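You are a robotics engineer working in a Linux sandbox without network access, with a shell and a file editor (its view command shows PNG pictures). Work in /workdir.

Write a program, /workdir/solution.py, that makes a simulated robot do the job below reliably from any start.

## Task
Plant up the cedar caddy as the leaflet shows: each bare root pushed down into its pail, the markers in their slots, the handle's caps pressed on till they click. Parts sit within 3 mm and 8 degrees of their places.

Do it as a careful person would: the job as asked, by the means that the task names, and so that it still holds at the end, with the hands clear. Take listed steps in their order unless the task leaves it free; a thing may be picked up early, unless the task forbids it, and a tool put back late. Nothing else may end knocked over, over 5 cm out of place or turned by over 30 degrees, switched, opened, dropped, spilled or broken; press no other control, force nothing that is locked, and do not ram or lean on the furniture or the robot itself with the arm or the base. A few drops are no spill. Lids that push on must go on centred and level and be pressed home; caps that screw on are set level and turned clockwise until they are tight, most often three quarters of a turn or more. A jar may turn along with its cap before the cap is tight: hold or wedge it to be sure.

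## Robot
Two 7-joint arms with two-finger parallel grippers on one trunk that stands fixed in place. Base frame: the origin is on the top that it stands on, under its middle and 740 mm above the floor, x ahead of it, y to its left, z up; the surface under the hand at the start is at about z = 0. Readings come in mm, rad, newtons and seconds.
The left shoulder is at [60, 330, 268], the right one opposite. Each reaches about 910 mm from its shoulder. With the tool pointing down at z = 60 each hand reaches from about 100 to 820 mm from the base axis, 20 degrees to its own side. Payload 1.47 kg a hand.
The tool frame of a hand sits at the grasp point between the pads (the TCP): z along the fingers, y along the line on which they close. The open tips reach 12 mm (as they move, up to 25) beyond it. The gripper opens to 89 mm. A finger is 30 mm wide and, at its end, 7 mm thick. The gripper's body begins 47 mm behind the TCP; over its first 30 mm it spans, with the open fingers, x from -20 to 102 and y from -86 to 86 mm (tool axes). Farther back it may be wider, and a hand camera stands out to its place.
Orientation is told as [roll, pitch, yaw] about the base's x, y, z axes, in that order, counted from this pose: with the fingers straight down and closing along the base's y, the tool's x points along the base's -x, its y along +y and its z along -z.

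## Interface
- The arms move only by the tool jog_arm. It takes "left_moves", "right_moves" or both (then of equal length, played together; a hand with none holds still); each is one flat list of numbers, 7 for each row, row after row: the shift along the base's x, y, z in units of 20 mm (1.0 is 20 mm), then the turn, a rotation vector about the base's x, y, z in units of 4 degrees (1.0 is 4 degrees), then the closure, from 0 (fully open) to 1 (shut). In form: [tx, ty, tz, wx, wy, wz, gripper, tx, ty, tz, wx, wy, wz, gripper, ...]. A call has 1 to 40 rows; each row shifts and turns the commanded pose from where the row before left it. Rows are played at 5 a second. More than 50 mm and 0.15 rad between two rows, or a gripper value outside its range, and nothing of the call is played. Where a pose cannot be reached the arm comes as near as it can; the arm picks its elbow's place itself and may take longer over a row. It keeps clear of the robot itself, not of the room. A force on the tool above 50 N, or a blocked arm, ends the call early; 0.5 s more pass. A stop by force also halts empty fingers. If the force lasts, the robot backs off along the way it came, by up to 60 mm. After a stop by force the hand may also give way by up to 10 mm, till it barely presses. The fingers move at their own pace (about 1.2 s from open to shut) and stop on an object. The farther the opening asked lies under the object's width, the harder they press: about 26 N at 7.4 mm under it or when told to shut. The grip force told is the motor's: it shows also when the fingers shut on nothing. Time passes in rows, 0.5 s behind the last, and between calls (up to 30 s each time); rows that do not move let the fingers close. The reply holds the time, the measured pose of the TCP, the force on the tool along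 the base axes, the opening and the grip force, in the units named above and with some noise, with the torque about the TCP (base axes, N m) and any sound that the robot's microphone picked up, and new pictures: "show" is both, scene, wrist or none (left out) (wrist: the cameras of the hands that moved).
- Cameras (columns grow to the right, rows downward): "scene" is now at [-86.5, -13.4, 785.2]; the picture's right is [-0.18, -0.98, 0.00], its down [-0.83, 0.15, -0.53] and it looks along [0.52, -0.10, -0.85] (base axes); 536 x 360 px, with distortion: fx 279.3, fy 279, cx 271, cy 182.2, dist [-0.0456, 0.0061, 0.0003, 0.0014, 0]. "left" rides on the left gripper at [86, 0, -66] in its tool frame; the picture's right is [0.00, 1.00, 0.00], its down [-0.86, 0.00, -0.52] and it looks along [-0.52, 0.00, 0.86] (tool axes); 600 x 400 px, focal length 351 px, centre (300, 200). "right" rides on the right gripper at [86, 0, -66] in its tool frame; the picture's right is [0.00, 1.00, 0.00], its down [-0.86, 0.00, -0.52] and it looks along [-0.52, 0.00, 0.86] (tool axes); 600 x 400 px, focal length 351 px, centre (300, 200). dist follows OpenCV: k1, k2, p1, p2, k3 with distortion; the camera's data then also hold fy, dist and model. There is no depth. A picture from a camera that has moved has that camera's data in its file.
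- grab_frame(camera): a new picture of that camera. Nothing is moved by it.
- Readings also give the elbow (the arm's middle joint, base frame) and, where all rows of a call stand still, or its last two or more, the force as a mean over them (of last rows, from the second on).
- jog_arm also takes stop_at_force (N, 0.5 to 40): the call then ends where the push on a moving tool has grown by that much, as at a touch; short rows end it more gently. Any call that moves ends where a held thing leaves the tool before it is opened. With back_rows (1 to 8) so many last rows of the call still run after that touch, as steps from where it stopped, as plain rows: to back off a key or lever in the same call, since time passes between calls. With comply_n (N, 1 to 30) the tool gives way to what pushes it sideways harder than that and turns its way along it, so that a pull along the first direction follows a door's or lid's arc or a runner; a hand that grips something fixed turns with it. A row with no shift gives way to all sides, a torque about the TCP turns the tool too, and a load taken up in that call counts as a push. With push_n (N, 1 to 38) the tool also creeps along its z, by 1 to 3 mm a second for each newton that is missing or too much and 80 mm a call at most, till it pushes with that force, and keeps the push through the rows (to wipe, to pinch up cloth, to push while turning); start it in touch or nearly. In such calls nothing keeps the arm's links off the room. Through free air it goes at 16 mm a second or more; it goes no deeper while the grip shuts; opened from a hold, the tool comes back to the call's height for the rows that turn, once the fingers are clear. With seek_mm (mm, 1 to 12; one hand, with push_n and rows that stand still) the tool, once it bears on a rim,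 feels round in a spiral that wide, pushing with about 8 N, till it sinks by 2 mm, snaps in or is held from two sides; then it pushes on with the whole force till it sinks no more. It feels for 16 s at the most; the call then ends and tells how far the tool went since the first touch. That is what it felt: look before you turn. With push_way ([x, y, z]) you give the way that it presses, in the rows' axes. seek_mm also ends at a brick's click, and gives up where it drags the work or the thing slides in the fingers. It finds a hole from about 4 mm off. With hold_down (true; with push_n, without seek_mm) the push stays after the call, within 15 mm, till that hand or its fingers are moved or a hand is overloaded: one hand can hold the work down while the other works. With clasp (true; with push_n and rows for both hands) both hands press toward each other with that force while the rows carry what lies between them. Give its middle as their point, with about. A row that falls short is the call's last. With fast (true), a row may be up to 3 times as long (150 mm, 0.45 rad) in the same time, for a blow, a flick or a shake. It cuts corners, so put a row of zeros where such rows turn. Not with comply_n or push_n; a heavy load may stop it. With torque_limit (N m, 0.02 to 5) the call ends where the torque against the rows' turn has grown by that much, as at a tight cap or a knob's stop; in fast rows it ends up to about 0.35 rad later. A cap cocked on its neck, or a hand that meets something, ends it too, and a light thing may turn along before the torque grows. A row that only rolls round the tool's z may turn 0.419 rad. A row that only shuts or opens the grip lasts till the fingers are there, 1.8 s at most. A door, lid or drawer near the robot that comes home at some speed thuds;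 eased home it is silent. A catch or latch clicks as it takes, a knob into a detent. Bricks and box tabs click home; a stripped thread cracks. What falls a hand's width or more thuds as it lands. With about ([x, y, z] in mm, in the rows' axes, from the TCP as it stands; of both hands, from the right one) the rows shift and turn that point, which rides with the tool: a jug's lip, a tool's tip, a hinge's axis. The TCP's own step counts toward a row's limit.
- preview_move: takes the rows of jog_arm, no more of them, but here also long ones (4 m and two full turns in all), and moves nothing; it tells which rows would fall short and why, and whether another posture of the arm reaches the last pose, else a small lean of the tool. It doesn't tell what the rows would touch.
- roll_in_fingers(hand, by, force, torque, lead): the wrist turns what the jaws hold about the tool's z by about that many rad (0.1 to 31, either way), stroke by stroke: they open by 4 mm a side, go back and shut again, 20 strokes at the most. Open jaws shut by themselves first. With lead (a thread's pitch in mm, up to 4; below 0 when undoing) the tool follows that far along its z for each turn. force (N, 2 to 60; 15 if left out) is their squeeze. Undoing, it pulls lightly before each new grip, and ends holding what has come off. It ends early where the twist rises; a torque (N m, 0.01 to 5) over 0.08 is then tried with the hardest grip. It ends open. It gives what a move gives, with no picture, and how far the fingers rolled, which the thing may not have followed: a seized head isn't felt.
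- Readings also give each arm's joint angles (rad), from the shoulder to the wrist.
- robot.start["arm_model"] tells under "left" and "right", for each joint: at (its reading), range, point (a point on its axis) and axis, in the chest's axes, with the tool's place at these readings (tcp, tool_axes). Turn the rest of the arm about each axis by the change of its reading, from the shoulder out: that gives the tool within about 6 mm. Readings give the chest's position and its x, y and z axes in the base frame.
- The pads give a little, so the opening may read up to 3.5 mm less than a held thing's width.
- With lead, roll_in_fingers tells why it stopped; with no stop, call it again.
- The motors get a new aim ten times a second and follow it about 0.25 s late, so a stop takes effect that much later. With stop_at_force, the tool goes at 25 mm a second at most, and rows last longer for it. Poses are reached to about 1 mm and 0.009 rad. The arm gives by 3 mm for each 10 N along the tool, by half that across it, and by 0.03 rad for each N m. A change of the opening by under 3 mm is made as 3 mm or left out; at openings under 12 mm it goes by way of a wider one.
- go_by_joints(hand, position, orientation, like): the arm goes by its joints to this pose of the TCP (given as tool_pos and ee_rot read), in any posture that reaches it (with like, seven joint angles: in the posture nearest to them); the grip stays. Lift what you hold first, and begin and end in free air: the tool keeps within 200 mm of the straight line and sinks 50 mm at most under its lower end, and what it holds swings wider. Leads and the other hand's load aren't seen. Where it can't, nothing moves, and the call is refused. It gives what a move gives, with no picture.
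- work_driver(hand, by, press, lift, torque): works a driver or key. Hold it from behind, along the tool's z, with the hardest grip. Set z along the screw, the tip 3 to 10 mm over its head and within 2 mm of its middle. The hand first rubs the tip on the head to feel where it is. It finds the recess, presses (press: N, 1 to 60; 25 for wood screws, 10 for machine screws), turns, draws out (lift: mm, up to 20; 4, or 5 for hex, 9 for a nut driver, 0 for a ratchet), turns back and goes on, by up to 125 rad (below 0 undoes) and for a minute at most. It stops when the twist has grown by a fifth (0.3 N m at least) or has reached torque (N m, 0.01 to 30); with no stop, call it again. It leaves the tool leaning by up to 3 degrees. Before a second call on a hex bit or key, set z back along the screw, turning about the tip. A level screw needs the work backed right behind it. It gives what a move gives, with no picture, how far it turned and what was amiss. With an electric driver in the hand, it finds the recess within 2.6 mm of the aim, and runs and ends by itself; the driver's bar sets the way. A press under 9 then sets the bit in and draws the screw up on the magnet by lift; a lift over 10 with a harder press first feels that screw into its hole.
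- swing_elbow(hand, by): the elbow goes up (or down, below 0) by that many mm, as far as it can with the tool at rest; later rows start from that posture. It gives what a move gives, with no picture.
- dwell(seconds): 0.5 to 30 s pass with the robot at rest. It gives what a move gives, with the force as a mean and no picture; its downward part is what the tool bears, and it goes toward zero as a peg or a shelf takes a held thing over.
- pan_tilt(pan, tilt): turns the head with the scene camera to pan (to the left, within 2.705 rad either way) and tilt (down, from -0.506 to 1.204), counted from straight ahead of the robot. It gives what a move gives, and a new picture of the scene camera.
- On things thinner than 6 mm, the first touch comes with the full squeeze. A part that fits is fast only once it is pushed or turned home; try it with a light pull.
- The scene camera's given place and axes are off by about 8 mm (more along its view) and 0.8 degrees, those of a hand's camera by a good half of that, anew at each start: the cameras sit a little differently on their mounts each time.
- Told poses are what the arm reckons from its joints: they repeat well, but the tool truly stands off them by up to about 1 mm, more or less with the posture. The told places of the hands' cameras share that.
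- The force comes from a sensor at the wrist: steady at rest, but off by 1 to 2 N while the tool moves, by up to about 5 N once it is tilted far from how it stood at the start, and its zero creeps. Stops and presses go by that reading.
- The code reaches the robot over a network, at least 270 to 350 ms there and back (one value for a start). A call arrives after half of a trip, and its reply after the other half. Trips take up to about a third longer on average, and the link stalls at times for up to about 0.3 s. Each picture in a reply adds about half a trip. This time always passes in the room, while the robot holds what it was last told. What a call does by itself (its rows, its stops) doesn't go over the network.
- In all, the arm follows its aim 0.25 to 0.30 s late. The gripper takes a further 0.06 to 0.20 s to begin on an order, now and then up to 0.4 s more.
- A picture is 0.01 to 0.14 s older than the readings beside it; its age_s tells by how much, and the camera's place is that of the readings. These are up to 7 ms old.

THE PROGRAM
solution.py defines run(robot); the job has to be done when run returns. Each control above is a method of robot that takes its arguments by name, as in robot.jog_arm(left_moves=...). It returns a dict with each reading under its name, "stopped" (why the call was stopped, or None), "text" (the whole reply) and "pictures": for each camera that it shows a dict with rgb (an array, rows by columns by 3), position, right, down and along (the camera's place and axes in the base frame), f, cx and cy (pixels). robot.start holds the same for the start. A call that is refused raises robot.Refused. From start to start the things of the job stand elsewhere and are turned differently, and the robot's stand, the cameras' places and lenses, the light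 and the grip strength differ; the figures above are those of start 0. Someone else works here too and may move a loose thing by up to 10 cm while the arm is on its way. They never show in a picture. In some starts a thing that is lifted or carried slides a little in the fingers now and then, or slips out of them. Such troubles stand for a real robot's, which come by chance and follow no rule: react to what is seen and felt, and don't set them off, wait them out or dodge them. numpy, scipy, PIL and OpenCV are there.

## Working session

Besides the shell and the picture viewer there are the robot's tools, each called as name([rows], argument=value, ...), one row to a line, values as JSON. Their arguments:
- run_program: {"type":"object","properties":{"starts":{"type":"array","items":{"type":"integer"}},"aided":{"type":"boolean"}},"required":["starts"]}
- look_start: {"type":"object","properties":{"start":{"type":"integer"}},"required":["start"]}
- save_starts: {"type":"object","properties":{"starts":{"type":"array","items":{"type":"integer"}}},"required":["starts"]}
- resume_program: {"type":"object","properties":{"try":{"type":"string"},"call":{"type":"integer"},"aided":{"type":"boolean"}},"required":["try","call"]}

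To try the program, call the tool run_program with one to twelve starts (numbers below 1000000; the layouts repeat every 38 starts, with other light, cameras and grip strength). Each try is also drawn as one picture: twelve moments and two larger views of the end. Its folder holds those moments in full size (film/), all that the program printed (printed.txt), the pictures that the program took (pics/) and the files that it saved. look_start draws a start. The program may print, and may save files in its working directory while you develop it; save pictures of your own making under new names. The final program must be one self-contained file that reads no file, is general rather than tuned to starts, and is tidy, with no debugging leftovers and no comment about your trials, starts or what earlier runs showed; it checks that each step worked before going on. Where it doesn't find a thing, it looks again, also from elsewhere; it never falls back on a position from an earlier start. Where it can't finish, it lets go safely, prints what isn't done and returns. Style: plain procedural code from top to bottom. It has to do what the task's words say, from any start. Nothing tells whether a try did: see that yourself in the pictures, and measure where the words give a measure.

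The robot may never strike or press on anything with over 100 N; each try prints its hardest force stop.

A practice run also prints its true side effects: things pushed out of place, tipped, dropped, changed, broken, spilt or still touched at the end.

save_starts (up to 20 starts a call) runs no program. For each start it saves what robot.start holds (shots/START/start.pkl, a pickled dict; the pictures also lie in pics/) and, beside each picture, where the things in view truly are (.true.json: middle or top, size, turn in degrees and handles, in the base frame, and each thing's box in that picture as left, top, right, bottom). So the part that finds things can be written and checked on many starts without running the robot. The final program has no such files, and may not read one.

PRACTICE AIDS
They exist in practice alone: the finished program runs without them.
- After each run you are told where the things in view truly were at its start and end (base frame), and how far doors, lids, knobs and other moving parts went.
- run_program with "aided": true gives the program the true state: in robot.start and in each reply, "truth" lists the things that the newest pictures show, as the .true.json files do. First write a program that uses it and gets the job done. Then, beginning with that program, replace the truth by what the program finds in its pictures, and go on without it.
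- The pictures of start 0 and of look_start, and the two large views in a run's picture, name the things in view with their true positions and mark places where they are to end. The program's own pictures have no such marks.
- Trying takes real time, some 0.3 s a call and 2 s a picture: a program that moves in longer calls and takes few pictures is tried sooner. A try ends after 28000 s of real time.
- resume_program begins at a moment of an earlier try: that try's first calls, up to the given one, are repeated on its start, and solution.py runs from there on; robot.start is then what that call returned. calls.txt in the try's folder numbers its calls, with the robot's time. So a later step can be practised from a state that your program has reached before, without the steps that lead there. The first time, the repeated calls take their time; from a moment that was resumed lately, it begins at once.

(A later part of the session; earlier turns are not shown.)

```bash
cd /workdir && cat src/d_find.py src/e_fit.py src/f_plan.py
```

```text
# ---------------------------------------------------------------- finding the loose parts

# Hue (degrees, from and to) and least strength of a colour, measured against the grey of the board.
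HUES = {"pale": (-122, -84, 0.24), "blue": (148, 195, 0.12), "red": (-24, 9, 0.42), "pink": (9, 55, 0.17),
        "cap": (-172, -122, 0.13), "soil": (-37, -10, 0.15), "collar": (-105, -62, 0.3),
        "green paint": (-140, -95, 0.17), "yellow paint": (-90, -66, 0.5), "blue paint": (105, 150, 0.22)}
MARKER_TINTS = {"green": (-0.13, -0.27), "yellow": (0.2, -0.75), "white": (0.05, 0.0), "blue": (-0.4, 0.32)}
PAIL_TINTS = {"green": (-0.12, -0.26), "yellow": (0.19, -0.68), "white": (0.05, 0.0), "blue": (-0.25, 0.28)}


def tint(rgb):
    return np.log((rgb[..., [0, 2]] + 4) / (rgb[..., [1]] + 4))


def learn_grey(hand, pics):
    points = on_caddy([[x, y, MAT_Z] for x in (-85, -75, 75, 85, 140) for y in range(-140, 100, 8)])
    seen = [sample(pic["rgb"], project(pic, points))[visible(pic, points)] for pic in pics]
    state["grey"][hand] = np.median(tint(np.concatenate(seen)), 0)


def tints(pic):
    if "tint" not in pic:
        pic["tint"] = (tint(cv2.GaussianBlur(pic["rgb"], (0, 0), 0.8)) - state["grey"][pic["hand"]]).astype(np.float32)
    return pic["tint"]


def coloured(pic, name):
    a, b = tints(pic).transpose(2, 0, 1)
    if name == "white paint":
        light, grey = pic["rgb"].mean(2), (np.hypot(a, b) < 0.13) & (pic["free"] > 0)
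        return (grey & (light > 1.4 * np.percentile(light[grey], 45) if grey.any() else False)).astype(np.float32)
    start, end, least = HUES[name]
    usable = (pic["free"] > 0) & (pic["rgb"][..., :2].min(2) < 240)
    return (((np.degrees(np.arctan2(b, a)) - start) % 360 < end - start) & (np.hypot(a, b) > least) & usable).astype(np.float32)


def in_work_area(point):
    """On the table near the board, but neither on the caddy nor a print on the leaflet."""
    x, y, _ = caddy_local(point)
    return point[0] > -10 and x < (176 if abs(y) < 215 else 300) and abs(y) < 600 and not (abs(x) < 58 and abs(y) < 162)


def behind_others(pic, point):
    """Whether the line of sight to a point passes through a pail, a marker or the other hand."""
    known = state["things"] + state["placed"]
    others = [(thing["at"] - 16 * UP, 33) for thing in known if thing["kind"] == "pail"]
    others += [(thing["at"], 23) for thing in known if thing["kind"] in ("marker", "rosette") and thing["at"][2] > 56]
    way = unit(point - pic["at"])
    return any(np.linalg.norm(np.cross(middle - pic["at"], way)) < radius for middle, radius in others + [(pic["other"], 110)])


def blobs(pic, name, z):
    """Patches of one colour: place at that height, area in square mm, pixel, and whether it is seen whole."""
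    mask = cv2.morphologyEx(coloured(pic, name), cv2.MORPH_OPEN, np.ones((3, 3)))
    labels, count = ndimage.label(ndimage.binary_fill_holes(cv2.morphologyEx(mask, cv2.MORPH_CLOSE, np.ones((3, 3)))))
    inner = cv2.erode(pic["free"], np.ones((5, 5)), borderValue=0)
    at, axes, f = camera(pic)
    found = []
    for label in np.flatnonzero(np.bincount(labels.ravel())[1:] > 30) + 1:
        rows, columns = np.nonzero(labels == label)
        pixel = np.array([columns.mean(), rows.mean()])
        point = at_height(pic, pixel, z)
        depth = (point - at) @ axes[:, 2]
        area = len(rows) * (depth / f) ** 2 * depth / np.linalg.norm(point - at)
        found.append({"at": point, "area": area, "pixel": pixel, "whole": inner[rows, columns].all(), "mask": labels == label})
    return found


def ring(radius, axes=np.eye(3), count=48):
    angles = np.arange(count) * 2 * np.pi / count
    return radius * (np.cos(angles)[:, None] * axes[:, 0] + np.sin(angles)[:, None] * axes[:, 1])


def dark_spots(pic, z, radius, least):
    """Small round holes anywhere in the picture, as places at that height with their clearness."""
    grid = plane_grid(at_height(pic, pic["middle"], z), 400, 1.0)
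    pixels = project(pic, grid)
    flow = outflow(sample(pic["rgb"], pixels).mean(2), 1.0, 0.8, 0.05) * visible(pic, grid)
    score = cv2.filter2D(flow, -1, stencil((radius,), 1.0))
    peaks = (score > least) & (score == ndimage.maximum_filter(score, 9))
    return [(point, value) for point, value in zip(grid[peaks], score[peaks]) if in_work_area(point)]


def painted(pic, kind, z, least, most):
    """Patches in the colours of the pails or markers that are still wanted."""
    return [(colour, blob["at"]) for colour in still_wanted(kind, PAILS) for blob in blobs(pic, colour + " paint", z)
            if least < blob["area"] < most and in_work_area(blob["at"])
            and min(np.linalg.norm(blob["at"][:2] - shoulder) for shoulder in SHOULDER.values()) > 90]


def still_wanted(kind, colours):
    return [colour for colour in colours if not any(thing["kind"] == kind and thing["colour"] == colour for thing in state["placed"])]


def sight_pails(pic):
    """A standing pail shows a hole in a small round of soil, a lying one only its paint."""
    soil, found = coloured(pic, "soil"), [(at, 0.3) for _, at in painted(pic, "pail", 32.0, 1400, 3800)]
    for hole, clear in dark_spots(pic, 48.0, 4.5, 0.35):
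        centre, inner, outer = [project(pic, hole + np.concatenate([ring(radius, count=16) for radius in radii]))
                                for radii in ((1.5,), (9, 13, 17), (27, 32, 38))]
        share, earth = sample(soil, inner).mean(), sample(pic["rgb"], inner).mean(0)
        apart = np.percentile(np.linalg.norm(np.log((sample(pic["rgb"], outer) + 4) / (earth + 4)), axis=1), 25)
        if share > 0.5 and sample(pic["rgb"], centre).mean() < 0.75 * earth.mean() and apart > 0.3:
            found.append((hole, clear * share))
    return [{"kind": "pail", "colour": None, "at": at, "weight": weight} for at, weight in found]


def sight_rosettes(pic):
    return [{"kind": "rosette", "colour": colour, "at": blob["at"], "weight": min(blob["area"] / 600, 1.0)}
            for colour in ("pale", "blue", "red", "pink") for blob in blobs(pic, colour, 35.0)
            if 200 < blob["area"] < 1900 and in_work_area(blob["at"]) and not behind_others(pic, blob["at"])]


def sight_caps(pic):
    return [{"kind": "cap", "colour": "cap", "at": blob["at"], "weight": min(blob["area"] / 350, 1.0)}
            for blob in blobs(pic, "cap", 15.0)
            if 130 < blob["area"] < 750 and in_work_area(blob["at"]) and not behind_others(pic, blob["at"])]


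def sight_markers(pic):
    places = [at for at in on_caddy(RACK_PLACES) if visible(pic, at).all()]
    return [{"kind": "marker", "colour": None, "at": at, "weight": 0.5} for at in places]


def gather(pics, sight):
    """Merges what several pictures show into one list, the surest first."""
    groups = []
    for pic in pics:
        for seen in sight(pic):
            slant = np.linalg.norm(unit(seen["at"] - pic["at"])[:2])
            seen.update(weight=seen["weight"] * (1.2 - slant), pic=pic)
            near = [group for group in groups if group[0]["colour"] == seen["colour"]
                    and np.linalg.norm(group[0]["at"] - seen["at"]) < (20 if seen["kind"] == "cap" else 42)]
            if near:
                near[0].append(seen)
            else:
                groups.append([seen])
    merged = [dict(group[0], weight=sum(seen["weight"] for seen in group), pics=[seen["pic"] for seen in group], axis=UP,
                   at=np.average([seen["at"] for seen in group], 0, [seen["weight"] ** 2 for seen in group])) for group in groups]
    return sorted(merged, key=lambda thing: -thing["weight"])


def sight_bar(pics):
    """Two holes 300 mm apart with a pale batten between them."""
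    holes = [(point, clear, pic) for pic in pics for point, clear in dark_spots(pic, 22.0, 4.5, 0.75)]
    best = (0.3, None)
    for i, (a, clear_a, pic_a) in enumerate(holes):
        for b, clear_b, pic_b in holes[:i]:
            if abs(np.linalg.norm(a - b) - 300) < 22:
                score = min(clear_a, clear_b, batten(pic_a, a, b), batten(pic_b, b, a)) + 0.2 * (clear_a + clear_b)
                if score > best[0] and min(batten(pic_a, a, b), batten(pic_b, b, a)) > 0.25:
                    best = score, {"kind": "bar", "colour": "bar", "at": (a + b) / 2, "axis": UP, "ends": np.array([a, b]), "weight": score}
    return best[1]


def batten(pic, hole, toward):
    """How clearly a pale strip as wide as the bar runs from a hole toward a point."""
    way = unit(toward - hole)
    side = np.cross(UP, way)
    points = hole + np.arange(10, 130, 3.0)[:, None, None] * way + np.arange(-25, 25.1, 1.0)[:, None] * side
    seen = visible(pic, points).all(1)
    if seen.sum() < 8:
        return 0.0
    pixels = project(pic, points[seen])
    a, b = sample(tints(pic), pixels)[:, 21:30].mean(1).T
    wooden = np.mean((b < -0.01) & (a > -0.08) & (a < 0.3))
    light = np.log(sample(pic["rgb"], pixels).mean(2) + 4)
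    steps = np.tanh((light[:, 3:] - light[:, :-3]) / 0.15).mean(0)
    return wooden * min(steps[2:18].max(), -steps[-18:-2].min()) * np.exp(-light[:, 21:30].std(1).mean() / 0.15)


# ---------------------------------------------------------------- fitting the parts' shapes

# A turned shape has a profile of (height, radius), a flat one a clockwise polygon (x, y; upright: x, z) and a thickness.
# Circles are (x, height, radius, the side they are seen from).
PAIL = {"profile": [(-42.5, 0), (-42.5, 21.7), (7.5, 27.0), (7.5, 0)], "circles": [(0, 0, 4.6, 1)]}
CAP = {"profile": [(-11, 0), (-11, 11), (5, 11), (8, 9.6), (10, 6.5), (11, 0)], "circles": [(0, -11, 4.1, -1)]}
ROOT = {"profile": [(0, 0), (0, 2.6), (3, 3.2), (11, 3.1), (14, 2.4), (20, 2.4), (20.01, 6.2), (23, 5.7), (25, 4.6)], "circles": []}
PEG = {"profile": [(-27, 0), (-27, 4), (-1, 4), (0, 3.2), (0, 0)], "circles": [(0, 0, 3.2, 1)]}
MARKER = {"polygon": [(-20, 12), (20, 12), (20, -12), (6, -12), (6, -45), (3, -50), (-3, -50), (-6, -45), (-6, -12), (-20, -12)],
          "thick": 3, "upright": True, "circles": []}
FINGERTIP = {"polygon": [(-15.5, 0), (15.5, 0), (15.5, -14), (-15.5, -14)], "thick": 7, "upright": True, "circles": []}
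BAR = {"polygon": [(-312, 11), (12, 11), (12, -11), (-312, -11)], "thick": 14, "circles": [(x, 7, 4.5, 1) for x in (-300, 0)]}
BAR_ON_PEG = {"polygon": [(-70, 11), (12, 11), (12, -11), (-70, -11)], "thick": 14, "profile": [(7, 4), (18, 4), (19, 3.2), (19, 0)],
              "circles": [(0, 19, 3.2, 1)]}
CROWN = 37.2


def edges(pic):
    """How clearly an edge runs across each pixel, as xx, xy and yy parts: sharp, and spread out."""
    if "edges" not in pic:
        smooth, mean = cv2.GaussianBlur(pic["rgb"], (0, 0), 0.7), cv2.GaussianBlur(pic["rgb"], (0, 0), 1.5) + 12
        mix = np.float32([[0.33, 1.5, 0], [0.33, -1.5, -1.5], [0.33, 0, 1.5]])
        dy, dx = [(slope / mean) @ mix for slope in np.gradient(smooth, axis=(0, 1))]
        parts = np.stack([(dx * dx).sum(2), (dx * dy).sum(2), (dy * dy).sum(2)], 2)
        parts *= (pic["free"] / (cv2.GaussianBlur(parts[..., 0] + parts[..., 2], (0, 0), 2.0) + 0.04 ** 2))[..., None]
        pic["edges"] = parts, cv2.GaussianBlur(parts, (0, 0), 1.8)
    return pic["edges"]


def outline(pic, shape, at, axes):
    """Short pieces of the shape's outline that this picture shows: their middles in its own axes, and their runs in pixels."""
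    eye, around = (pic["at"] - at) @ axes, ring(1.0, count=40)
    lines = [(x, 0, z) + radius * around[np.arange(41) % 40] for x, z, radius, side in shape["circles"] if side * unit(eye - (x, 0, z))[2] > 0.15]
    corners, order = np.array(shape.get("polygon", []), float), [0, 2, 1] if "upright" in shape else [0, 1, 2]
    for a, b in zip(corners, np.roll(corners, -1, 0)):
        top = np.copysign(shape["thick"] / 2, eye[order[2]])
        for z in (top, -top) if (a[1] - b[1], b[0] - a[0]) @ (eye[order[:2]] - a) > 0 else (top,):
            lines.append(np.linspace((*a, z), (*b, z), 2 + int(np.linalg.norm(b - a) / 3))[:, order])
    ends = [np.stack([line[:-1], line[1:]], 1) for line in lines]
    if "profile" in shape:
        corners = np.array(shape["profile"], float)
        profile = np.concatenate([np.linspace(a, b, 1 + int(abs(b[0] - a[0]) / 2.5), False) for a, b in zip(corners, corners[1:])] + [corners[-1:]])
        nodes = profile[:, :1, None] * UP + profile[:, 1:, None] * around
        beside = np.roll(nodes, -1, 1)
        front = (np.cross(beside[1:] - nodes[:-1], nodes[1:] - beside[:-1]) * (eye - nodes[1:])).sum(2) > 0
        ends += [np.stack([nodes[:-1], nodes[1:]], 2)[front != np.roll(front, 1, 1)], np.stack([nodes, beside], 2)[1:-1][front[1:] != front[:-1]]]
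    ends = np.concatenate(ends)
    shown = visible(pic, at + ends.mean(1) @ axes.T) | (np.arange(len(ends)) == 0)
    return ends[shown].mean(1), np.diff(project(pic, at + ends[shown] @ axes.T), axis=1)[:, 0]


def match(pic, shape, at, axes, places, turned, spread=0):
    """For many poses near one pose: the outline's length that lies on edges, and its whole length in view."""
    points, runs = outline(pic, shape, at, axes)
    pixels = project(pic, places[:, None] + points @ turned.transpose(0, 2, 1))
    xx, xy, yy = sample(edges(pic)[spread], pixels, cv2.BORDER_CONSTANT).transpose(2, 0, 1)
    across = xx * runs[:, 1] ** 2 - 2 * xy * runs[:, 0] * runs[:, 1] + yy * runs[:, 0] ** 2
    return np.sqrt(np.maximum(across, 0)).sum(1) / 1.4, np.linalg.norm(runs, axis=1).sum() + 5


def climb(score, start, spread, rounds=12, count=200):
    """A random search that narrows round its best tries; score(mean, tries, round) rates them all at once."""
    random, mean, cover = np.random.default_rng(1), np.array(start, float), np.diag(np.square(spread))
    for turn in range(rounds):
        tries = np.vstack([mean, random.multivariate_normal(mean, cover, count)])
        values = score(mean, tries, turn)
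        best = tries[np.argsort(-values)[:count // 10]]
        cover = 0.3 * cover + 0.7 * (best - (mean + best.mean(0)) / 2).T @ (best - (mean + best.mean(0)) / 2) / len(best)
        mean = best.mean(0)
    return mean, values.max()


def tilted(axes, tilts):
    """These axes, turned about themselves by rotation vectors in degrees."""
    return axes @ rotation(np.radians(tilts))


def fit_pose(pics, shape, at, axes, spread_mm, spread_deg, rounds=12, count=200):
    """Place and axes at which a shape's outline best lies on the edges of all pictures, and how well."""
    def score(mean, tries, turn):
        found = [match(pic, shape, mean[:3], tilted(axes, mean[3:]), tries[:, :3], tilted(axes, tries[:, 3:]), turn < 3) for pic in pics]
        return sum(on_edges for on_edges, _ in found) / sum(length for _, length in found)

    best, value = climb(score, [*at, 0, 0, 0], [*(spread_mm * np.ones(3)), *(spread_deg * np.ones(3))], rounds, count)
    return best[:3], tilted(axes, best[3:]), value


def fit_shape(pics, shape, at, axis, spread_mm, spread_deg, rounds=12, count=200):
    """The same for a turned shape, which has only one axis that matters."""
< truncated lines 263-278 >
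...seen.append((pic, max(near, key=lambda blob: blob["area"])))
    if len(seen) < 2:
        return seen, None
    middle, miss = triangulate([pic for pic, _ in seen], [blob["pixel"] for _, blob in seen])
    return seen, middle if miss < 7 else None


def pail_tint(pics, hole, axis):
    """The colour of those parts of the inner and outer wall that face a camera and are not overexposed."""
    outward, values = ring(1.0, swing(UP, axis)), []
    for pic in pics:
        facing_camera = outward @ unit(pic["at"] - hole)
        points = np.concatenate([(hole + 4 * axis + 25.6 * outward)[facing_camera < -0.2], hole + 7.5 * axis + 26.2 * outward,
                                 (hole - 6 * axis + 25.5 * outward)[facing_camera > 0.3]])
        pixels = project(pic, points)
        values += list(sample(tints(pic), pixels)[visible(pic, points)[:len(points)] & (sample(pic["rgb"], pixels)[:, :2].min(1) < 235)])
    return np.median(values, 0) if len(values) > 10 else np.zeros(2)


def fit_pail(pics, at):
    """The mouth of the hole in the soil, the pail's axis and its colour."""
    fits = [fit_shape(pics, PAIL, at * (1, 1, 0) + z * UP, UP, 3, 7) for z in (43, 51)]
    if max(fit[2] for fit in fits) < 0.7:
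        middle = at * (1, 1, 0) + (ground(at) + 24.5) * UP
        axes = [direction(azimuth, 84) for azimuth in range(0, 360, 30)]
        rough = sorted((fit_shape(pics, PAIL, middle + 17.5 * axis, axis, 4, 8, 7, 100) for axis in axes), key=lambda fit: -fit[2])
        fits += [fit_shape(pics, PAIL, hole, axis, 2, 5) for hole, axis, _ in rough[:3]]
    hole, axis, clear = fit_shape(pics, PAIL, *max(fits, key=lambda fit: fit[2])[:2], 1, 5)
    seen = pail_tint(pics, hole, axis)
    colour = min(PAIL_TINTS, key=lambda name: np.linalg.norm(seen - PAIL_TINTS[name]))
    return {"kind": "pail", "colour": colour, "at": hole, "axis": axis, "clear": clear} if clear > 0.55 else None


def fit_cap(pics, at):
    """The cap's middle and its axis, from the bore to the dome."""
    seen, middle = nearest_blobs(pics, "cap", at, 100)
    if middle is None:
        return None
    pics = [pic for pic, _ in seen]
    axes = [UP] + [direction(azimuth, tilt) for azimuth in range(0, 360, 30) for tilt in (35, 90, 125)] + [-UP]
    rough = sorted((fit_shape(pics, CAP, middle, axis, 1, 5, 4, 60) for axis in axes), key=lambda fit: -fit[2])
    fits = [fit_shape(pics, CAP, place, axis, 1, 6) for place, axis, _ in rough[:4]] + [fit_shape(pics, CAP, middle, UP, 1.5, 0.01)]
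    middle, axis, clear = max(fits, key=lambda fit: fit[2] + 0.03 * (fit[1][2] > 0.9999))
    return {"kind": "cap", "colour": "cap", "at": middle, "axis": axis, "clear": clear} if clear > 0.55 else None


def upright_axes(axis, across):
    """Axes with z along a part's axis and y as near as may be to a line across it."""
    x = unit(np.cross(across, axis))
    return np.array([x, np.cross(axis, x), axis]).T


def fit_marker(pics, at):
    """The middle of the head, the marker's axes, and its colour beside the print."""
    at, axes, clear = fit_pose(pics, MARKER, at, upright_axes(UP, caddy_axes()[:, 0]), 2, 2)
    face = at + np.array([(x, 0, z) for x in (-17, -13, 13, 17) for z in (0, 3, 6, 9)]) @ axes.T
    seen = np.median(np.concatenate([sample(tints(pic), project(pic, face)) for pic in pics]), 0)
    colour = min(MARKER_TINTS, key=lambda name: np.linalg.norm(seen - MARKER_TINTS[name]))
    DEBUG("left", " marker fit", caddy_local(at), axes[:, 2], clear, seen)
    return {"kind": "marker", "colour": colour, "at": at, "axis": axes[:, 2], "axes": axes, "clear": clear} if clear > 0.5 else None


def masked(pic, colour):
    if colour not in pic:
        pic[colour] = cv2.GaussianBlur(coloured(pic, colour), (0, 0), 1.0)
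    return pic[colour]


def rosette_match(pic, colour, middle, axes, middles, turned, spread):
    """Rates poses of a rosette: root and collar by their edges, the collar by its colour, the crown as a flat bowl."""
    def share(name, points):
        return sample(masked(pic, name), project(pic, middles[:, None] + points @ turned.transpose(0, 2, 1))).mean(1)

    on_edges, length = match(pic, ROOT, middle - CROWN * axes[:, 2], axes, middles - CROWN * turned[:, :, 2], turned, spread)
    hidden = share(colour, np.linspace(2 - CROWN, 16 - CROWN, 6)[:, None] * UP)
    inside = share(colour, np.concatenate([ring(14, count=12), ring(7, count=6) - 7 * UP, ring(5, count=4) + 4 * UP]))
    outside = share(colour, np.concatenate([ring(15, count=10) - 13 * UP, ring(14, count=10) + 11 * UP]))
    return on_edges / length * (1 - hidden) + 0.25 * share("collar", (22 - CROWN) * UP + ring(3.5, count=8)) + inside - outside


def fit_root(pics, colour, middle, axis, spread_mm, penalty, rounds=12, count=200):
    """The middle of the crown and the axis from root to crown; penalty(middles, axes) keeps them within reason."""
    axes = swing(UP, axis)

    def score(mean, tries, turn):
        turned, now = tilted(axes, tries[:, 3:]), tilted(axes, mean[3:])
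        values = [rosette_match(pic, colour, mean[:3], now, tries[:, :3], turned, turn < 3) for pic in pics]
        return np.mean(values, 0) - penalty(tries[:, :3], turned[:, :, 2])

    best, value = climb(score, [*middle, 0, 0, 0], [spread_mm] * 3 + [8, 8, 0], rounds, count)
    return best[:3], tilted(axes, best[3:])[:, 2], value


def fit_rosette(pics, at, colour):
    """The middle of the crown, the axis from the root to there, and points of the crown at its widest."""
    seen, centre = nearest_blobs(pics, colour, at, 200)
    if centre is None or not 5 < centre[2] < 95:
        return None

    def lying(middles, axes):
        tips = middles - CROWN * axes
        under = np.array([ground((tips + far * axes) * (1, 1, 0) + centre[2] * UP) for far in (0, 9)])
        afloat = tips[:, 2] - np.clip(tips[:, 2], under[0] + 1.5, under.max(0) + 4.5)
        return (np.linalg.norm(middles - centre - 1.5 * axes, axis=1) / 9) ** 2 + (afloat / 6) ** 2

    middle, axis, clear, pics = centre, UP, 1.0, [pic for pic, _ in seen]
    if centre[2] - ground(centre) < 27:
        axes = [direction(azimuth, 69) for azimuth in range(0, 360, 20)]
        rough = sorted((fit_root(pics, colour, centre + 1.5 * axis, axis, 1.2, lying, 4, 80) for axis in axes), key=lambda fit: -fit[2])
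        best = max((fit_root(pics, colour, *fit[:2], 1.2, lying) for fit in rough[:3]), key=lambda fit: fit[2])
        DEBUG("right", " lying?", best, np.linalg.norm(on_caddy(STAND_HOLES) + 17 * UP - centre, axis=1).min())
        if np.linalg.norm(on_caddy(STAND_HOLES) + 17 * UP - centre, axis=1).min() > 6 or best[2] > 1.2:
            middle, axis, clear = best
    tip = middle - CROWN * axis
    disc = np.concatenate([plane_grid(tip + h * axis, 27, 0.5, swing(UP, axis)).reshape(-1, 3) for h in (CROWN - 1, CROWN + 1, CROWN + 3)])
    disc = disc[np.linalg.norm(np.cross(disc - tip, axis), axis=1) < (27 if axis[2] > 0.9 else 23)]
    shares = [sample(blob["mask"].astype(np.float32), project(pic, disc[None]))[0] for pic, blob in seen]
    leaves = disc[np.min(shares, 0) > 0.5]
    if clear < 0.85 or len(leaves) < 500:
        return None
    return {"kind": "rosette", "colour": colour, "at": middle, "axis": axis, "clear": clear, "leaves": leaves}


# ---------------------------------------------------------------- keeping the hand clear

# Fixed things in the caddy's frame: middle x, y, half length, half width, rounding, top.
BOARD = (0, 0, 165, 400, 0, MAT_Z - 4)
WALL_X = 320.0
STAND = (10, -267.5, 85, 82.5, 0, 36)
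FIXTURES = ([BOARD, STAND, (0, 0, 50, 158, 0, DECK_Z - 3), (110, 238.5, 12, 133.5, 0, 22)]
            + [column for side in (-1, 1) for column in (
                (0, 152 * side, 50, 6, 0, 48), (10, 150 * side, 14, 8, 0, 132), (10, 150 * side, 0, 0, 5, 159),
                (46, 154 * side, 13, 13, 0, 16), (-46, 154 * side, 13, 13, 0, 16), (-115, 90 * side, 20, 5, 0, 16))])


def box(x, y, z, step):
    """Points on the faces of a box, given by its three spans."""
    ticks = [np.linspace(a, b, 2 + int(abs(b - a) / step)) for a, b in (x, y, z)]
    points = np.stack(np.meshgrid(*ticks, indexing="ij"), -1).reshape(-1, 3)
    return points[np.any([np.isin(points[:, i], span) for i, span in enumerate((x, y, z))], 0)]


def hand_points(gap):
    """Points on the outside of the hand, in the tool's axes."""
    tip, half = tip_reach(gap), gap / 2
    knuckle = np.linspace([0, half + 13, tip - 41], [0, 52.4 + 0.38 * gap, -31 - 0.35 * gap], 7)
    finger = np.concatenate([box((-16, 16), (half, half + 7), (tip - 42, tip), 8), box((-9, 9), (half + 7, half + 13), (tip - 42, tip - 8), 9)]
                            + [knuckle + (x, 0, -up) for x in (-14, 0, 14) for up in (0, 14)])
    bracket = np.linspace([76, 0, -80], [36, 0, -108], 6)
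    return np.concatenate([finger, finger * (1, -1, 1), box((-22, 22), (-52, 52), (-60, -45), 11), box((-30, 30), (-52, 52), (-80, -62), 11),
                           box((-38, 38), (-52, 52), (-180, -85), 14), box((-57, -34), (-16, 16), (-117, -81), 8),
                           box((76, 108), (-14, 14), (-96, -60), 9), bracket + (0, 12, 0), bracket - (0, 12, 0)])


def grip_points(grip):
    shut = hand_points(grip["shut"])
    return np.concatenate([hand_points(grip["open"]), shut[shut[:, 2] > 10]])


def columns_of(thing):
    """A loose or placed part as upright columns: middle x, y, half length, half width, rounding, top, turn."""
    at, axis = thing["at"], thing["axis"]
    if thing["kind"] == "bar":
        way = thing["ends"][1] - thing["ends"][0]
        rough = 0 if "clear" in thing else 1
        return [(*thing["ends"].mean(0)[:2], 162, 12 + 3 * rough, 0, thing["ends"][:, 2].max() + 10 * rough, np.arctan2(way[1], way[0]))]
    if thing["kind"] == "marker":
        return [(*at[:2], 2, 20, 0, at[2] + 12, state["caddy"][2])]
    rough = 0 if "clear" in thing else 4
    if thing["kind"] == "pail":
        return [(*(at + h * axis)[:2], 0, 0, radius + rough, (at + h * axis)[2] + radius * np.linalg.norm(axis[:2]), 0)
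                for h, radius in ((7.5, 27.5), (-40, 22))]
    if thing["kind"] == "rosette":
        return [(*at[:2], 0, 0, 22 + rough, at[2] + 10 + 12 * np.linalg.norm(axis[:2]) + 2 * rough, 0), (*(at - 28 * axis)[:2], 0, 0, 10, 18, 0)]
    return [(*at[:2], 0, 0, 12 + rough, at[2] + 12 + rough, 0)]


def obstacles(near, without=None, within=190):
    """The columns round a place, but for those of one part."""
    columns = [(*on_caddy((x, y, 0))[:2], *rest, state["caddy"][2]) for x, y, *rest in FIXTURES]
    columns += [(*shoulder, 0, 0, radius, top, 0) for shoulder in SHOULDER.values() for radius, top in ((63, 15), (48, 400))]
    for thing in state["things"] + state["placed"]:
        if without is None or thing["kind"] != without["kind"] or np.linalg.norm(thing["at"] - without["at"]) > 20:
            columns += columns_of(thing)
    columns = np.array(columns, np.float32)
    return columns[distances(np.float32([[near[0], near[1], 0]]), columns)[0] < within]


def distances(points, columns):
    x, y, half_x, half_y, rounding, top, turn = columns.T
    dx, dy = points[:, :1] - x, points[:, 1:2] - y
    u, v = np.abs(dx * np.cos(turn) + dy * np.sin(turn)) - half_x, np.abs(dy * np.cos(turn) - dx * np.sin(turn)) - half_y
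    aside, above = np.hypot(np.maximum(u, 0), np.maximum(v, 0)) + np.minimum(np.maximum(u, v), 0) - rounding, points[:, 2:] - top
    return np.hypot(np.maximum(aside, 0), np.maximum(above, 0)) + np.minimum(np.maximum(aside, above), 0)


def clearance(points, columns):
    """The least distance to the columns, the table and the leaflet; the surfaces that parts rest on count as 4 mm lower."""
    x, y, z = caddy_local(points).T
    leaflet = np.max([0.584 * z - 0.812 * (x - 173), np.abs(y) - 214, z - 272], 0)
    low = points[z < max(190, z.min() + 1)].astype(np.float32)
    return float(min(distances(low, columns).min(), z.min() + 4, leaflet.min()))


def tool_poses(hand, grip, at, axis, columns, turns=range(0, 360, 10), way=None, closing=None):
    """The poses at which a grip has its part at this place and axis, with their costs, the best first.

    A grip gives the part's point and axis in the tool's axes, and the openings before and after closing.
    Turns about the axis count from the given line of closing, or else from the pose that leans least.
    """
    base = swing(FINGERS_DOWN @ grip["axis"], axis) @ FINGERS_DOWN
    now, wanted = np.cross(axis, (base[:, 2], -UP) if closing is None else (base[:, 1], closing))
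    if min(np.linalg.norm(now), np.linalg.norm(wanted)) > 0.02:
        base = rotation(np.arctan2(np.cross(now, wanted) @ axis, now @ wanted) * axis) @ base
    points = grip_points(grip)
    options = []
    for turn in turns:
        R = rotation(np.radians(turn) * axis) @ base
        p = at - R @ grip["point"]
        wrist, slant = np.degrees(polar(hand, p, R)[3]), angle(R[:, 2], -UP)
        if 12 < wrist < 348 and slant < 56 and caddy_local(p - 360 * R[:, 2])[0] < WALL_X:
            back = -R[:, 2] if way is None else way
            room = clearance(p + points @ R.T, columns)
            if room > 1.5:
                room = min(room, *(clearance(p + far * back + points @ R.T, columns) for far in (20, 45)))
            reach = np.linalg.norm((p - 150 * R[:, 2])[:2] - SHOULDER[hand])
            cost = 40 / max(min(room, 14), 0.1) + slant / 20 + (abs(wrist - 180) / 130) ** 2 + max(240 - reach, reach - 720, 0) / 15
            cost += 25 * sum(np.linalg.norm(p - q) < 6 and np.linalg.norm(rotvec(R @ Q.T)) < 0.2 for q, Q in state["failed"])
            if room > 1.5:
                options.append({"p": p, "R": R, "room": room, "cost": cost + grip["cost"], "grip": grip, "back": back})
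    return sorted(options, key=lambda option: option["cost"])


def first_reachable(hand, options, tries=12, alike=1000):
    """The cheapest of the options that the arm can go to; those like a failed one are passed over."""
    failed = []
    for option in sorted(options, key=lambda option: option["cost"]):
        p, R = option["p"], option["R"]
        if len(failed) < tries and all(np.linalg.norm(rotvec(R @ Q.T)) > 0.3 or np.linalg.norm(p - q) > alike for q, Q in failed):
            if reachable(hand, [(p + 60 * option["back"], R), (p, R)]):
                return option
            failed.append((p, R))
    return None


def leaning_grip(lean, depth, shut, wide, beyond=0.0, across=0.0, cost=0.0):
    """The pads meet the part at this depth behind the tips and this far across them; its point lies beyond, on its axis."""
    axis = rotation([0, np.radians(lean), 0]) @ -UP
    return {"axis": axis, "point": np.array([across, 0, tip_reach(shut) - depth]) - beyond * axis, "shut": shut, "open": wide,
            "lean": lean, "cost": cost}


def paired(picks, places):
    """The ways to take a part, each with the cost of the best way to put it down in that grip."""
    return [dict(pick, cost=pick["cost"] + places[0]["cost"]) for pick in picks] if places else []
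```

```bash
cd /workdir && cat src/g_look.py src/g_with.py
```

```text
# ---------------------------------------------------------------- looking round

class GiveUp(Exception):
    pass


def survey_places(hand, again):
    """Camera places (x, y, z, yaw, pitch) from which a hand sees its half of the table."""
    side = 1 if hand == "left" else -1
    x, y, _ = state["caddy"]
    if again:
        return [(x + 150, y + 400 * side, 360, 180 + 20 * side, 20), (x + 170, y + 150 * side, 380, 180, 28),
                (x - 20, y + 440 * side, 360, 180, 20), (330, 480 * side, 380, 180 + 25 * side, 0), (310, 200 * side, 370, 180 - 30 * side, 5),
                (280, -30 * side, 370, 180, 5)]
    return [(x + 90, y + 370 * side, 400, 180, 25), (x + 120, y + 170 * side, 400, 180, 25),
            (400, 420 * side, 390, 180, 0), (330, 90 * side, 390, 180 - 25 * side, 10)]


def note_things(pics):
    """Lists the loose parts that the pictures show; of each kind only as many as are still wanted, the surest."""
    def wanted(kind, count):
        return count - sum(thing["kind"] == kind for thing in state["placed"])

    state["things"] = [thing for thing in state["things"] if thing["kind"] == "marker"]
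    sightings = {kind: lambda pic, sight=sight: [seen for seen in sight(pic) if not ruled_out(seen)]
                 for kind, sight in SIGHT.items()}
    state["things"] += gather(pics, sightings["pail"])[:wanted("pail", 4)]
    rosettes = gather(pics, sightings["rosette"])
    for colour in ROSETTES:
        if not any(thing["colour"] == colour and thing["kind"] == "rosette" for thing in state["placed"]):
            state["things"] += [thing for thing in rosettes if thing["colour"] == colour][:1]
    state["things"] += gather(pics, sightings["cap"])[:wanted("cap", 2)]
    bar = sight_bar(pics) if wanted("bar", 1) else None
    state["things"] += [bar] if bar else []


def ruled_out(seen):
    return any(seen["kind"] == kind and np.linalg.norm(seen["at"][:2] - at[:2]) < 20 for kind, at in state["not_there"])


def survey(again=False):
    pics = []
    for hand in sorted(HANDS, key=lambda hand: abs(pose(hand)[0][1])):
        park(other(hand))
        pics += [view_from(hand, place, yaw, pitch) for *place, yaw, pitch in survey_places(hand, again)]
    state["views"] = pics + (state["views"] if again else [])
    note_things(state["views"])


def find_caddy():
    """Finds the caddy, fits both hand cameras' mountings on it, and lists the parts round it."""
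    park("left")
    for place in ((400, -60, 480), (430, -220, 470), (430, 120, 470), (520, -60, 480)):
        state["caddy"] = search_caddy(view_from("right", place, 200, 25))
        if state["caddy"] is not None:
            break
    else:
        raise GiveUp("the caddy was not found")
    state["views"] = []
    for hand in ("right", "left"):
        park(other(hand))
        pics, middle = [], on_caddy((0, 0, DECK_Z))
        bearing = np.degrees(polar(hand, middle, FINGERS_DOWN)[0])
        for wrist, pitch, height, along, across in ((180, 22, 360, 0.15, 0), (270, 22, 270, 0.15, 0), (320, 10, 290, 0.35, 0.1),
                                                    (90, 22, 270, 0.15, 0), (40, 10, 290, 0.35, -0.1)):
            place = middle + height * (UP + facing(bearing + wrist)[:, :2] @ (along, across))
            pics.append(view_from(hand, place, bearing + wrist, pitch))
        pics += [view_from(hand, middle + (40, aside, 270), 180, 22) for aside in (110, -110)]
        if not calibrate(hand, pics):
            raise GiveUp("the caddy's holes and slots could not be measured")
        learn_grey(hand, pics)
        state["views"] += pics[:1] + pics[-2:] + [view_from(hand, place, yaw, pitch) for *place, yaw, pitch in survey_places(hand, False)]


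def close_view(hand, target, further, aside):
    """A picture of a place from the far side, from where the hand stays off the robot's own body."""
    y = target[1] + 290 * aside
    least = max([x + np.sqrt(max(radius ** 2 - (y - middle) ** 2, 0)) for x, middle, radius in ((60, 330, 225), (60, -330, 225), (0, 0, 185))])
    x = min(max(target[0] + 15, least + 80) + further, state["caddy"][0] + 310)
    return view_from(hand, (x, y, 305), 180, np.clip(26 - np.degrees(np.arctan2(x - target[0], 290)), -8, 18))


def look_closely(hand, thing):
    """Measures a loose part from three sides; follows it if it has been moved. None if it is not there."""
    at, kind = thing["at"], thing["kind"]
    for _ in range(3):
        places = ((110, 0.35), (150, 0), (110, -0.35)) if kind == "marker" else ((0, 0.4), (100, 0), (0, -0.4))
        pics = [close_view(hand, at, further, aside) for further, aside in places]
        seen = [found for found in gather(pics, SIGHT[kind]) if np.linalg.norm(found["at"] - at) < 130 and found["weight"] > 0.4
                and found["colour"] in (None, thing["colour"]) and not is_another(found, thing)]
        for found in sorted(seen, key=lambda found: np.linalg.norm(found["at"] - at))[:3]:
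            fit = FIT[kind](pics, found)
            if fit:
                break
        else:
            return None
        thing.update(fit)
        if np.linalg.norm(fit["at"][:2] - at[:2]) < 45:
            add_neighbours(pics, thing)
            return thing
        at = fit["at"]
    return None


def is_another(seen, thing):
    return any(known is not thing and known["kind"] == seen["kind"] and np.linalg.norm(known["at"][:2] - seen["at"][:2]) < 20
               for known in state["things"])


def add_neighbours(pics, thing, within=110):
    """Measures the listed parts that stand near this one, so that the hand can pass them closely."""
    for near in state["things"]:
        if near is not thing and near["kind"] in ("pail", "rosette", "cap") and np.linalg.norm(near["at"] - thing["at"]) < within:
            fit = FIT[near["kind"]](pics, near)
            if fit and np.linalg.norm(fit["at"][:2] - near["at"][:2]) < 20:
                near.update(fit)


def next_thing(kind, colour=None):
    """A loose part of this kind from the list; where there is none, the table is looked over again."""
    for look in range(4):
        for thing in state["things"]:
            if thing["kind"] == kind and colour in (None, thing["colour"]):
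                return thing
        if look == 2:
            state["not_there"] = []
            note_things(state["views"])
        elif look < 2:
            survey(again=look == 1)
    raise GiveUp(f"a {colour + ' ' if colour else ''}{kind} was not found")


def forget(thing, missed=False):
    """Takes a part off the list; a place where one was only thought to be is not tried again."""
    state["things"] = [known for known in state["things"] if known is not thing]
    if missed and "clear" not in thing:
        state["not_there"].append((thing["kind"], thing["at"]))


def choose_grip(thing, plan):
    """Measures a part and plans its grip, with the nearer hand if that can take it. No grip if it is not there or hemmed in."""
    distance = {hand: np.linalg.norm(thing["at"][:2] - SHOULDER[hand]) for hand in HANDS}
    first, seen = {"pail": "left", "marker": "left", "rosette": "right"}.get(thing["kind"]), False
    for hand in sorted(HANDS, key=lambda hand: distance[hand] - 250 * (hand == first)):
        if seen and np.linalg.norm(thing["at"][:2] - SHOULDER[hand]) > 680:
            break
        park(other(hand))
        found = (measure_bar if thing["kind"] == "bar" else look_closely)(hand, thing)
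        if not found and not seen:
            forget(thing, True)
            DEBUG(hand, "not there", thing["kind"], thing["at"])
            return hand, None
        seen, pick = True, plan(hand, thing)
        DEBUG(hand, thing["kind"], thing["colour"], thing["at"], thing["axis"], thing["clear"],
              pick and (pick["room"], pick["cost"], pick["grip"]["lean"], pick["grip"]["shut"], pick["grip"]["open"]))
        if pick:
            state["picks"][hand] = pick
            return hand, pick
    thing["hemmed in"] = thing.get("hemmed in", 0) + 1
    if thing["hemmed in"] > 2:
        raise GiveUp(f"there is no room to take the {thing['colour']} {thing['kind']}")
    forget(thing)
    state["things"].append(thing)
    return hand, None


def still_there(hand, thing):
    """A last look before the fingers go down."""
    pic = take_picture(hand)
    if thing["kind"] == "rosette":
        leaves = thing["leaves"][::7]
        DEBUG(hand, "there", sample(masked(pic, thing["colour"]), project(pic, leaves))[visible(pic, leaves)].mean())
        return (sample(masked(pic, thing["colour"]), project(pic, leaves)) > 0.4).sum() >= 0.7 * visible(pic, leaves).sum()
    shape = {"pail": PAIL, "cap": CAP, "bar": BAR, "marker": MARKER}[thing["kind"]]
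    place, _, clear = fit_pose([pic], shape, thing["at"], thing["axes"] if "axes" in thing else swing(UP, thing["axis"]), 1, 0.2, 6, 80)
    DEBUG(hand, "there", clear, place - thing["at"])
    return clear > 0.4 and np.linalg.norm(np.cross(place - thing["at"], unit(place - pic["at"]))) < 3.5


def reach_for(hand, option, thing, limit=6):
    """Brings the open fingers round a part; False if it has been moved or something is in the way."""
    p, R, back = option["p"], option["R"], option["back"]
    set_gap(hand, option["grip"]["open"], still=0)
    if not travel(hand, p + 62 * back, R) or not play(hand, [(p + 50 * back, R), (p + 45 * back, R)], still=2):
        state["failed"] += [(p, R)] * 4
        return False
    error = p + 45 * back - pose(hand)[0]
    if still_there(hand, thing):
        if lower(hand, p + error, R, limit):
            return True
        state["failed"].append((p, R))
    DEBUG(hand, "not reached", pose(hand)[0] - p)
    play(hand, [(p + 62 * back, R)])
    return False


SIGHT = {"pail": sight_pails, "rosette": sight_rosettes, "cap": sight_caps, "marker": sight_markers}
FIT = {"pail": lambda pics, seen: fit_pail(pics, seen["at"]), "cap": lambda pics, seen: fit_cap(pics, seen["at"]),
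       "rosette": lambda pics, seen: fit_rosette(pics, seen["at"], seen["colour"]), "marker": lambda pics, seen: fit_marker(pics, seen["at"])}


def look_round():
    find_caddy()
    state["things"] = [{"kind": "marker", "colour": None, "at": on_caddy(place), "axis": UP} for place in RACK_PLACES]
    note_things(state["views"])
    if len(state["things"]) < 15:
        survey(again=True)
    DEBUG("left", state["caddy"], [(t["kind"][:3], t["colour"], t["at"][:2].round(), t.get("weight", 0)) for t in state["things"][4:]])


# ---------------------------------------------------------------- with a part in the hand

def squeeze(hand):
    """The fingers' mean force, once what they hold has come to rest."""
    forces = []
    for _ in range(9):
        if len(forces) < 3:
            forces = forces + [reading(hand, "finger_force")] if play(hand, [], still=1) else []
    return np.mean(forces or [0.0])


def holding(hand, least):
    return reading(hand, "finger_gap") > least and (reading(hand, "finger_force") > 1.1 or squeeze(hand) > 0.5)


def in_tool(pic, hand):
    """The picture with its camera placed in a hand's tool axes, for measuring what that hand holds."""
    p, R = pose(hand)
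    return dict(pic, at=(pic["at"] - p) @ R, axes=R.T @ pic["axes"])


def silhouette(pic, empty):
    """White where a picture differs from one of the same view with nothing in it."""
    change = np.log(cv2.GaussianBlur(pic["rgb"], (0, 0), 0.6) + 10) - np.log(cv2.GaussianBlur(empty["rgb"], (0, 0), 0.6) + 10)
    change = np.linalg.norm(change - np.median(change[::5, ::5], (0, 1)), axis=2, keepdims=True)
    white = np.repeat(100 + 100 * np.tanh(np.maximum(change - 0.06, 0) / 0.7), 3, 2).astype(np.float32)
    return {name: white if name == "rgb" else pic[name] for name in empty if name != "edges"}


def show_held(hand):
    """Silhouettes of the held part from three sides, taken by the other hand's camera and set right on the fingertips."""
    viewer, side = other(hand), 1 if hand == "right" else -1
    station, looking = np.array([330.0, -90.0 * side, 330.0]), facing(-90 * side, -50)
    yaws = [180 - 55 * side, 180 + 5 * side, 180 + 65 * side]
    if not travel(hand, station + 80 * UP, facing(yaws[0])):
        return []
    travel(viewer, station + (0, 200 * side, -36) - looking @ CAMERA_AT, looking, height=330, still=2)
    empty, pics, turns = take_picture(viewer), [], []
    for yaw in yaws:
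        travel(hand, station, facing(yaw), still=2)
        pics.append(in_tool(take_picture(viewer), hand))
        turns.append(pose(hand)[1])
    park(viewer)
    gap = reading(hand, "finger_gap")
    tips = np.array([[0, y * (gap / 2 + 3.5), tip_reach(gap)] for y in (-1, 1)])

    def score(mean, tries, turn):
        return sum(match(pic, FINGERTIP, tip + mean @ R, np.eye(3), tip + tries @ R, np.eye(3)[None], turn < 3)[0]
                   for pic, R in zip(pics, turns) for tip in tips) * (1 - (np.linalg.norm(tries, axis=1) / 14) ** 2)

    offset = climb(score, np.zeros(3), (1.5, 1, 1.5))[0]
    DEBUG(hand, " arms' offset", offset)
    return [dict(silhouette(pic, empty), at=pic["at"] - offset @ R) for pic, R in zip(pics, turns)]


def measure_held(hand, grip, shape, below=0.0):
    """The grip as it really is, or None; the shape's origin lies so far below the grip's point."""
    pics, fits = show_held(hand), []
    if not pics or not holding(hand, grip["shut"] / 3):
        return None
    for pivot in (0, 12, -12, 26, -26):
        axis = rotation([0, np.radians(pivot), 0]) @ grip["axis"]
        fits.append(fit_pose(pics, shape, grip["point"] - below * axis, upright_axes(axis, (0, 1, 0)), 2.5, np.array([5, 5, 0]), 10, 150))
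    origin, axes, clear = fit_pose(pics, shape, *max(fits, key=lambda fit: fit[2])[:2], 0.8, np.array([3, 3, 0]))
    DEBUG(hand, "held", origin + below * axes[:, 2], axes[:, 2], "was", grip["point"], grip["axis"], [fit[2] for fit in fits], clear)
    return dict(grip, point=origin + below * axes[:, 2], axis=axes[:, 2]) if clear > 0.3 else None


def slid(hand, before, grip):
    """By how many pixels the held part has moved in the hand since its own camera took an earlier picture."""
    now = in_tool(take_picture(hand), hand)
    x, y = project(now, grip["point"]).astype(int)
    patches = [edges(pic)[0][y - 35 - more:y + 35 + more, x - 45 - more:x + 45 + more] for pic, more in ((now, 25), (before, 0))]
    score = cv2.matchTemplate(*patches, cv2.TM_CCOEFF_NORMED)
    return np.linalg.norm(np.subtract(np.unravel_index(score.argmax(), score.shape), 25))


def in_sight(p, R, target, columns):
    """Whether the camera of a hand at this pose sees a target."""
    x, y, z = way = unit((target - p) @ R - CAMERA_AT)
    eye, depth = p + R @ CAMERA_AT, way @ CAMERA_ALONG
    line = target + np.arange(25, np.linalg.norm(eye - target), 6)[:, None] * unit(eye - target)
    return abs(y) < 0.7 * depth and abs(x * CAMERA_ALONG[2] - z * CAMERA_ALONG[0]) < 0.48 * depth and distances(line, columns).min() > 5


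def side_views(hand, p, R, grip, target, hanging):
    """Three pictures of a target under the held part, from beside a pose and with the hand turned about as there."""
    pitch = np.arcsin(R[2, 0])
    Q = R @ rotation([0, np.clip(pitch, -0.45, 0.15) - pitch, 0])
    aside, behind = unit(Q[:, 1] * (1, 1, 0)), unit(Q[:, 0] * (1, 1, 0))
    points = np.vstack([hand_points(grip["shut"]), grip["point"] - hanging * grip["axis"]]) @ Q.T
    columns = obstacles(target)
    for up in (45, 60, 80, 105):
        middle = p + up * UP + (up - 40) * behind * (Q[2, 0] < -0.3)
        free = {far: clearance(middle + far * aside + points, columns) > 8 for far in range(-60, 61, 10)}
        usable = [far for far in free if all(free[on] for on in free if 0 <= on * np.sign(far) <= abs(far))
                  and in_sight(middle + far * aside, Q, target, columns)]
        if len(usable) >= 7:
            break
    usable, pics = sorted(sorted(usable if len(usable) > 3 else [-30, 0, 30], key=abs)[:9]), []
    travel(hand, middle, Q, still=0)
    for far in (usable[0], usable[-1], usable[len(usable) // 2]):
        play(hand, [(middle + far * aside, Q)], step=25, still=2)
        pics.append(dict(take_picture(hand), tool=pose(hand)))
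    play(hand, [(middle, Q), (p + up * UP, R)], step=25)
    DEBUG(hand, " side views", up, usable[0], usable[-1])
    return pics


def seek(hand, seat_z, inside, push):
    """Comes down on an opening and feels its way in; gives how far above its seat the hand has stayed."""
    p, R = state["aim"][hand]
    lower(hand, p * (1, 1, 0) + (seat_z - 2) * UP, R, 3)
    DEBUG(hand, " touch", pose(hand)[0][2] - seat_z)
    if pose(hand)[0][2] > seat_z + inside:
        play(hand, [], still=4, push_n=push, seek_mm=4, push_way=[0.0, 0.0, -1.0])
        DEBUG(hand, " sought", pose(hand)[0][2] - seat_z)
    else:
        push_down(hand, seat_z - 3, push, 1.0)
    return pose(hand)[0][2] - seat_z


def let_go(hand, gap, way=UP):
    set_gap(hand, gap, still=5)
    state["picks"].pop(hand, None)
    state["aim"][hand] = pose(hand)
    play(hand, [(pose(hand)[0] + far * way, pose(hand)[1]) for far in (5, 12, 25, 55)], step=15)


def free_spots(count):
    """Places on the board that lie well clear of everything, the best first."""
    spots = on_caddy([(x, y, MAT_Z) for x in range(-130, 131, 10) for y in range(-360, 361, 10)])
    room = distances(spots + 5 * UP, obstacles(spots[0], within=2000)[1:]).min(1)
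    cost = np.linalg.norm(spots - (330, 0, 0), axis=1) / 25 - np.minimum(room, 75)
    chosen = []
    for spot in spots[np.argsort(cost)]:
        if len(chosen) < count and all(np.linalg.norm(spot - known) > 70 for known in chosen):
            chosen.append(spot)
    return chosen


def put_down(hand, grip, height, tilt=0.0):
    """Sets the held part on a free spot, its axis at this tilt and the grip's point so high; gives the place, or None."""
    axes = [direction(azimuth, tilt) for azimuth in ((90, -90, 120, -120, 150, -150, 60, -60) if tilt else (0,))]
    for spot in free_spots(5):
        options = [dict(option, cost=option["cost"] + 1.5 * drop) for drop in (0, 3, 6, 9) for axis in axes for option in tool_poses(
            hand, grip, spot + (height + drop) * UP, axis, obstacles(spot), range(0, 360, 30) if tilt == 0 else (0,), UP)]
        place = first_reachable(hand, options, 4)
        if place and travel(hand, place["p"] + 30 * UP, place["R"]):
            lower(hand, place["p"], place["R"], 2.5)
            let_go(hand, reading(hand, "finger_gap") + 16)
            DEBUG(hand, "put down", spot, place["room"], place["cost"])
            return spot + height * UP
    return None


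def set_aside(hand, grip, thing, height, tilt=0.0):
    """Puts the held part down, so that it can be taken anew."""
    forget(thing)
    at = put_down(hand, grip, height, tilt)
    if at is None:
        raise GiveUp(f"there is no room to put the {thing['colour']} {thing['kind']} down")
    state["things"].insert(0, dict(thing, at=at, axis=UP))


def press_on(hand, top, without, sink, most, step):
    """Presses a part down with the shut fingertips; gives the height of its top under that force."""
    options = [option for lean in (0, 12, -12) for option in
               tool_poses(hand, leaning_grip(lean, 0, 0, 0, cost=abs(lean) / 3), top, UP, obstacles(top, without), way=UP)]
    option = first_reachable(hand, options)
    if not option:
        raise GiveUp("there is no room to press a part home")
    p, R = option["p"], option["R"]
    set_gap(hand, 0)
    travel(hand, p + (sink + 25) * UP, R)
    settle(hand, p + (sink + 6) * UP, R, tolerance=0.8)
    lower(hand, state["aim"][hand][0] - (sink + 3) * UP, R, 2.5)
    shift(hand, 2 * UP)
    load = push_down(hand, p[2] - 4, most, step)
    height = top[2] + pose(hand)[0][2] - p[2]
    DEBUG(hand, "pressed", height - top[2], load, option["room"], state["heard"][-30:])
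    shift(hand, 40 * UP, step=10)
    return height
```

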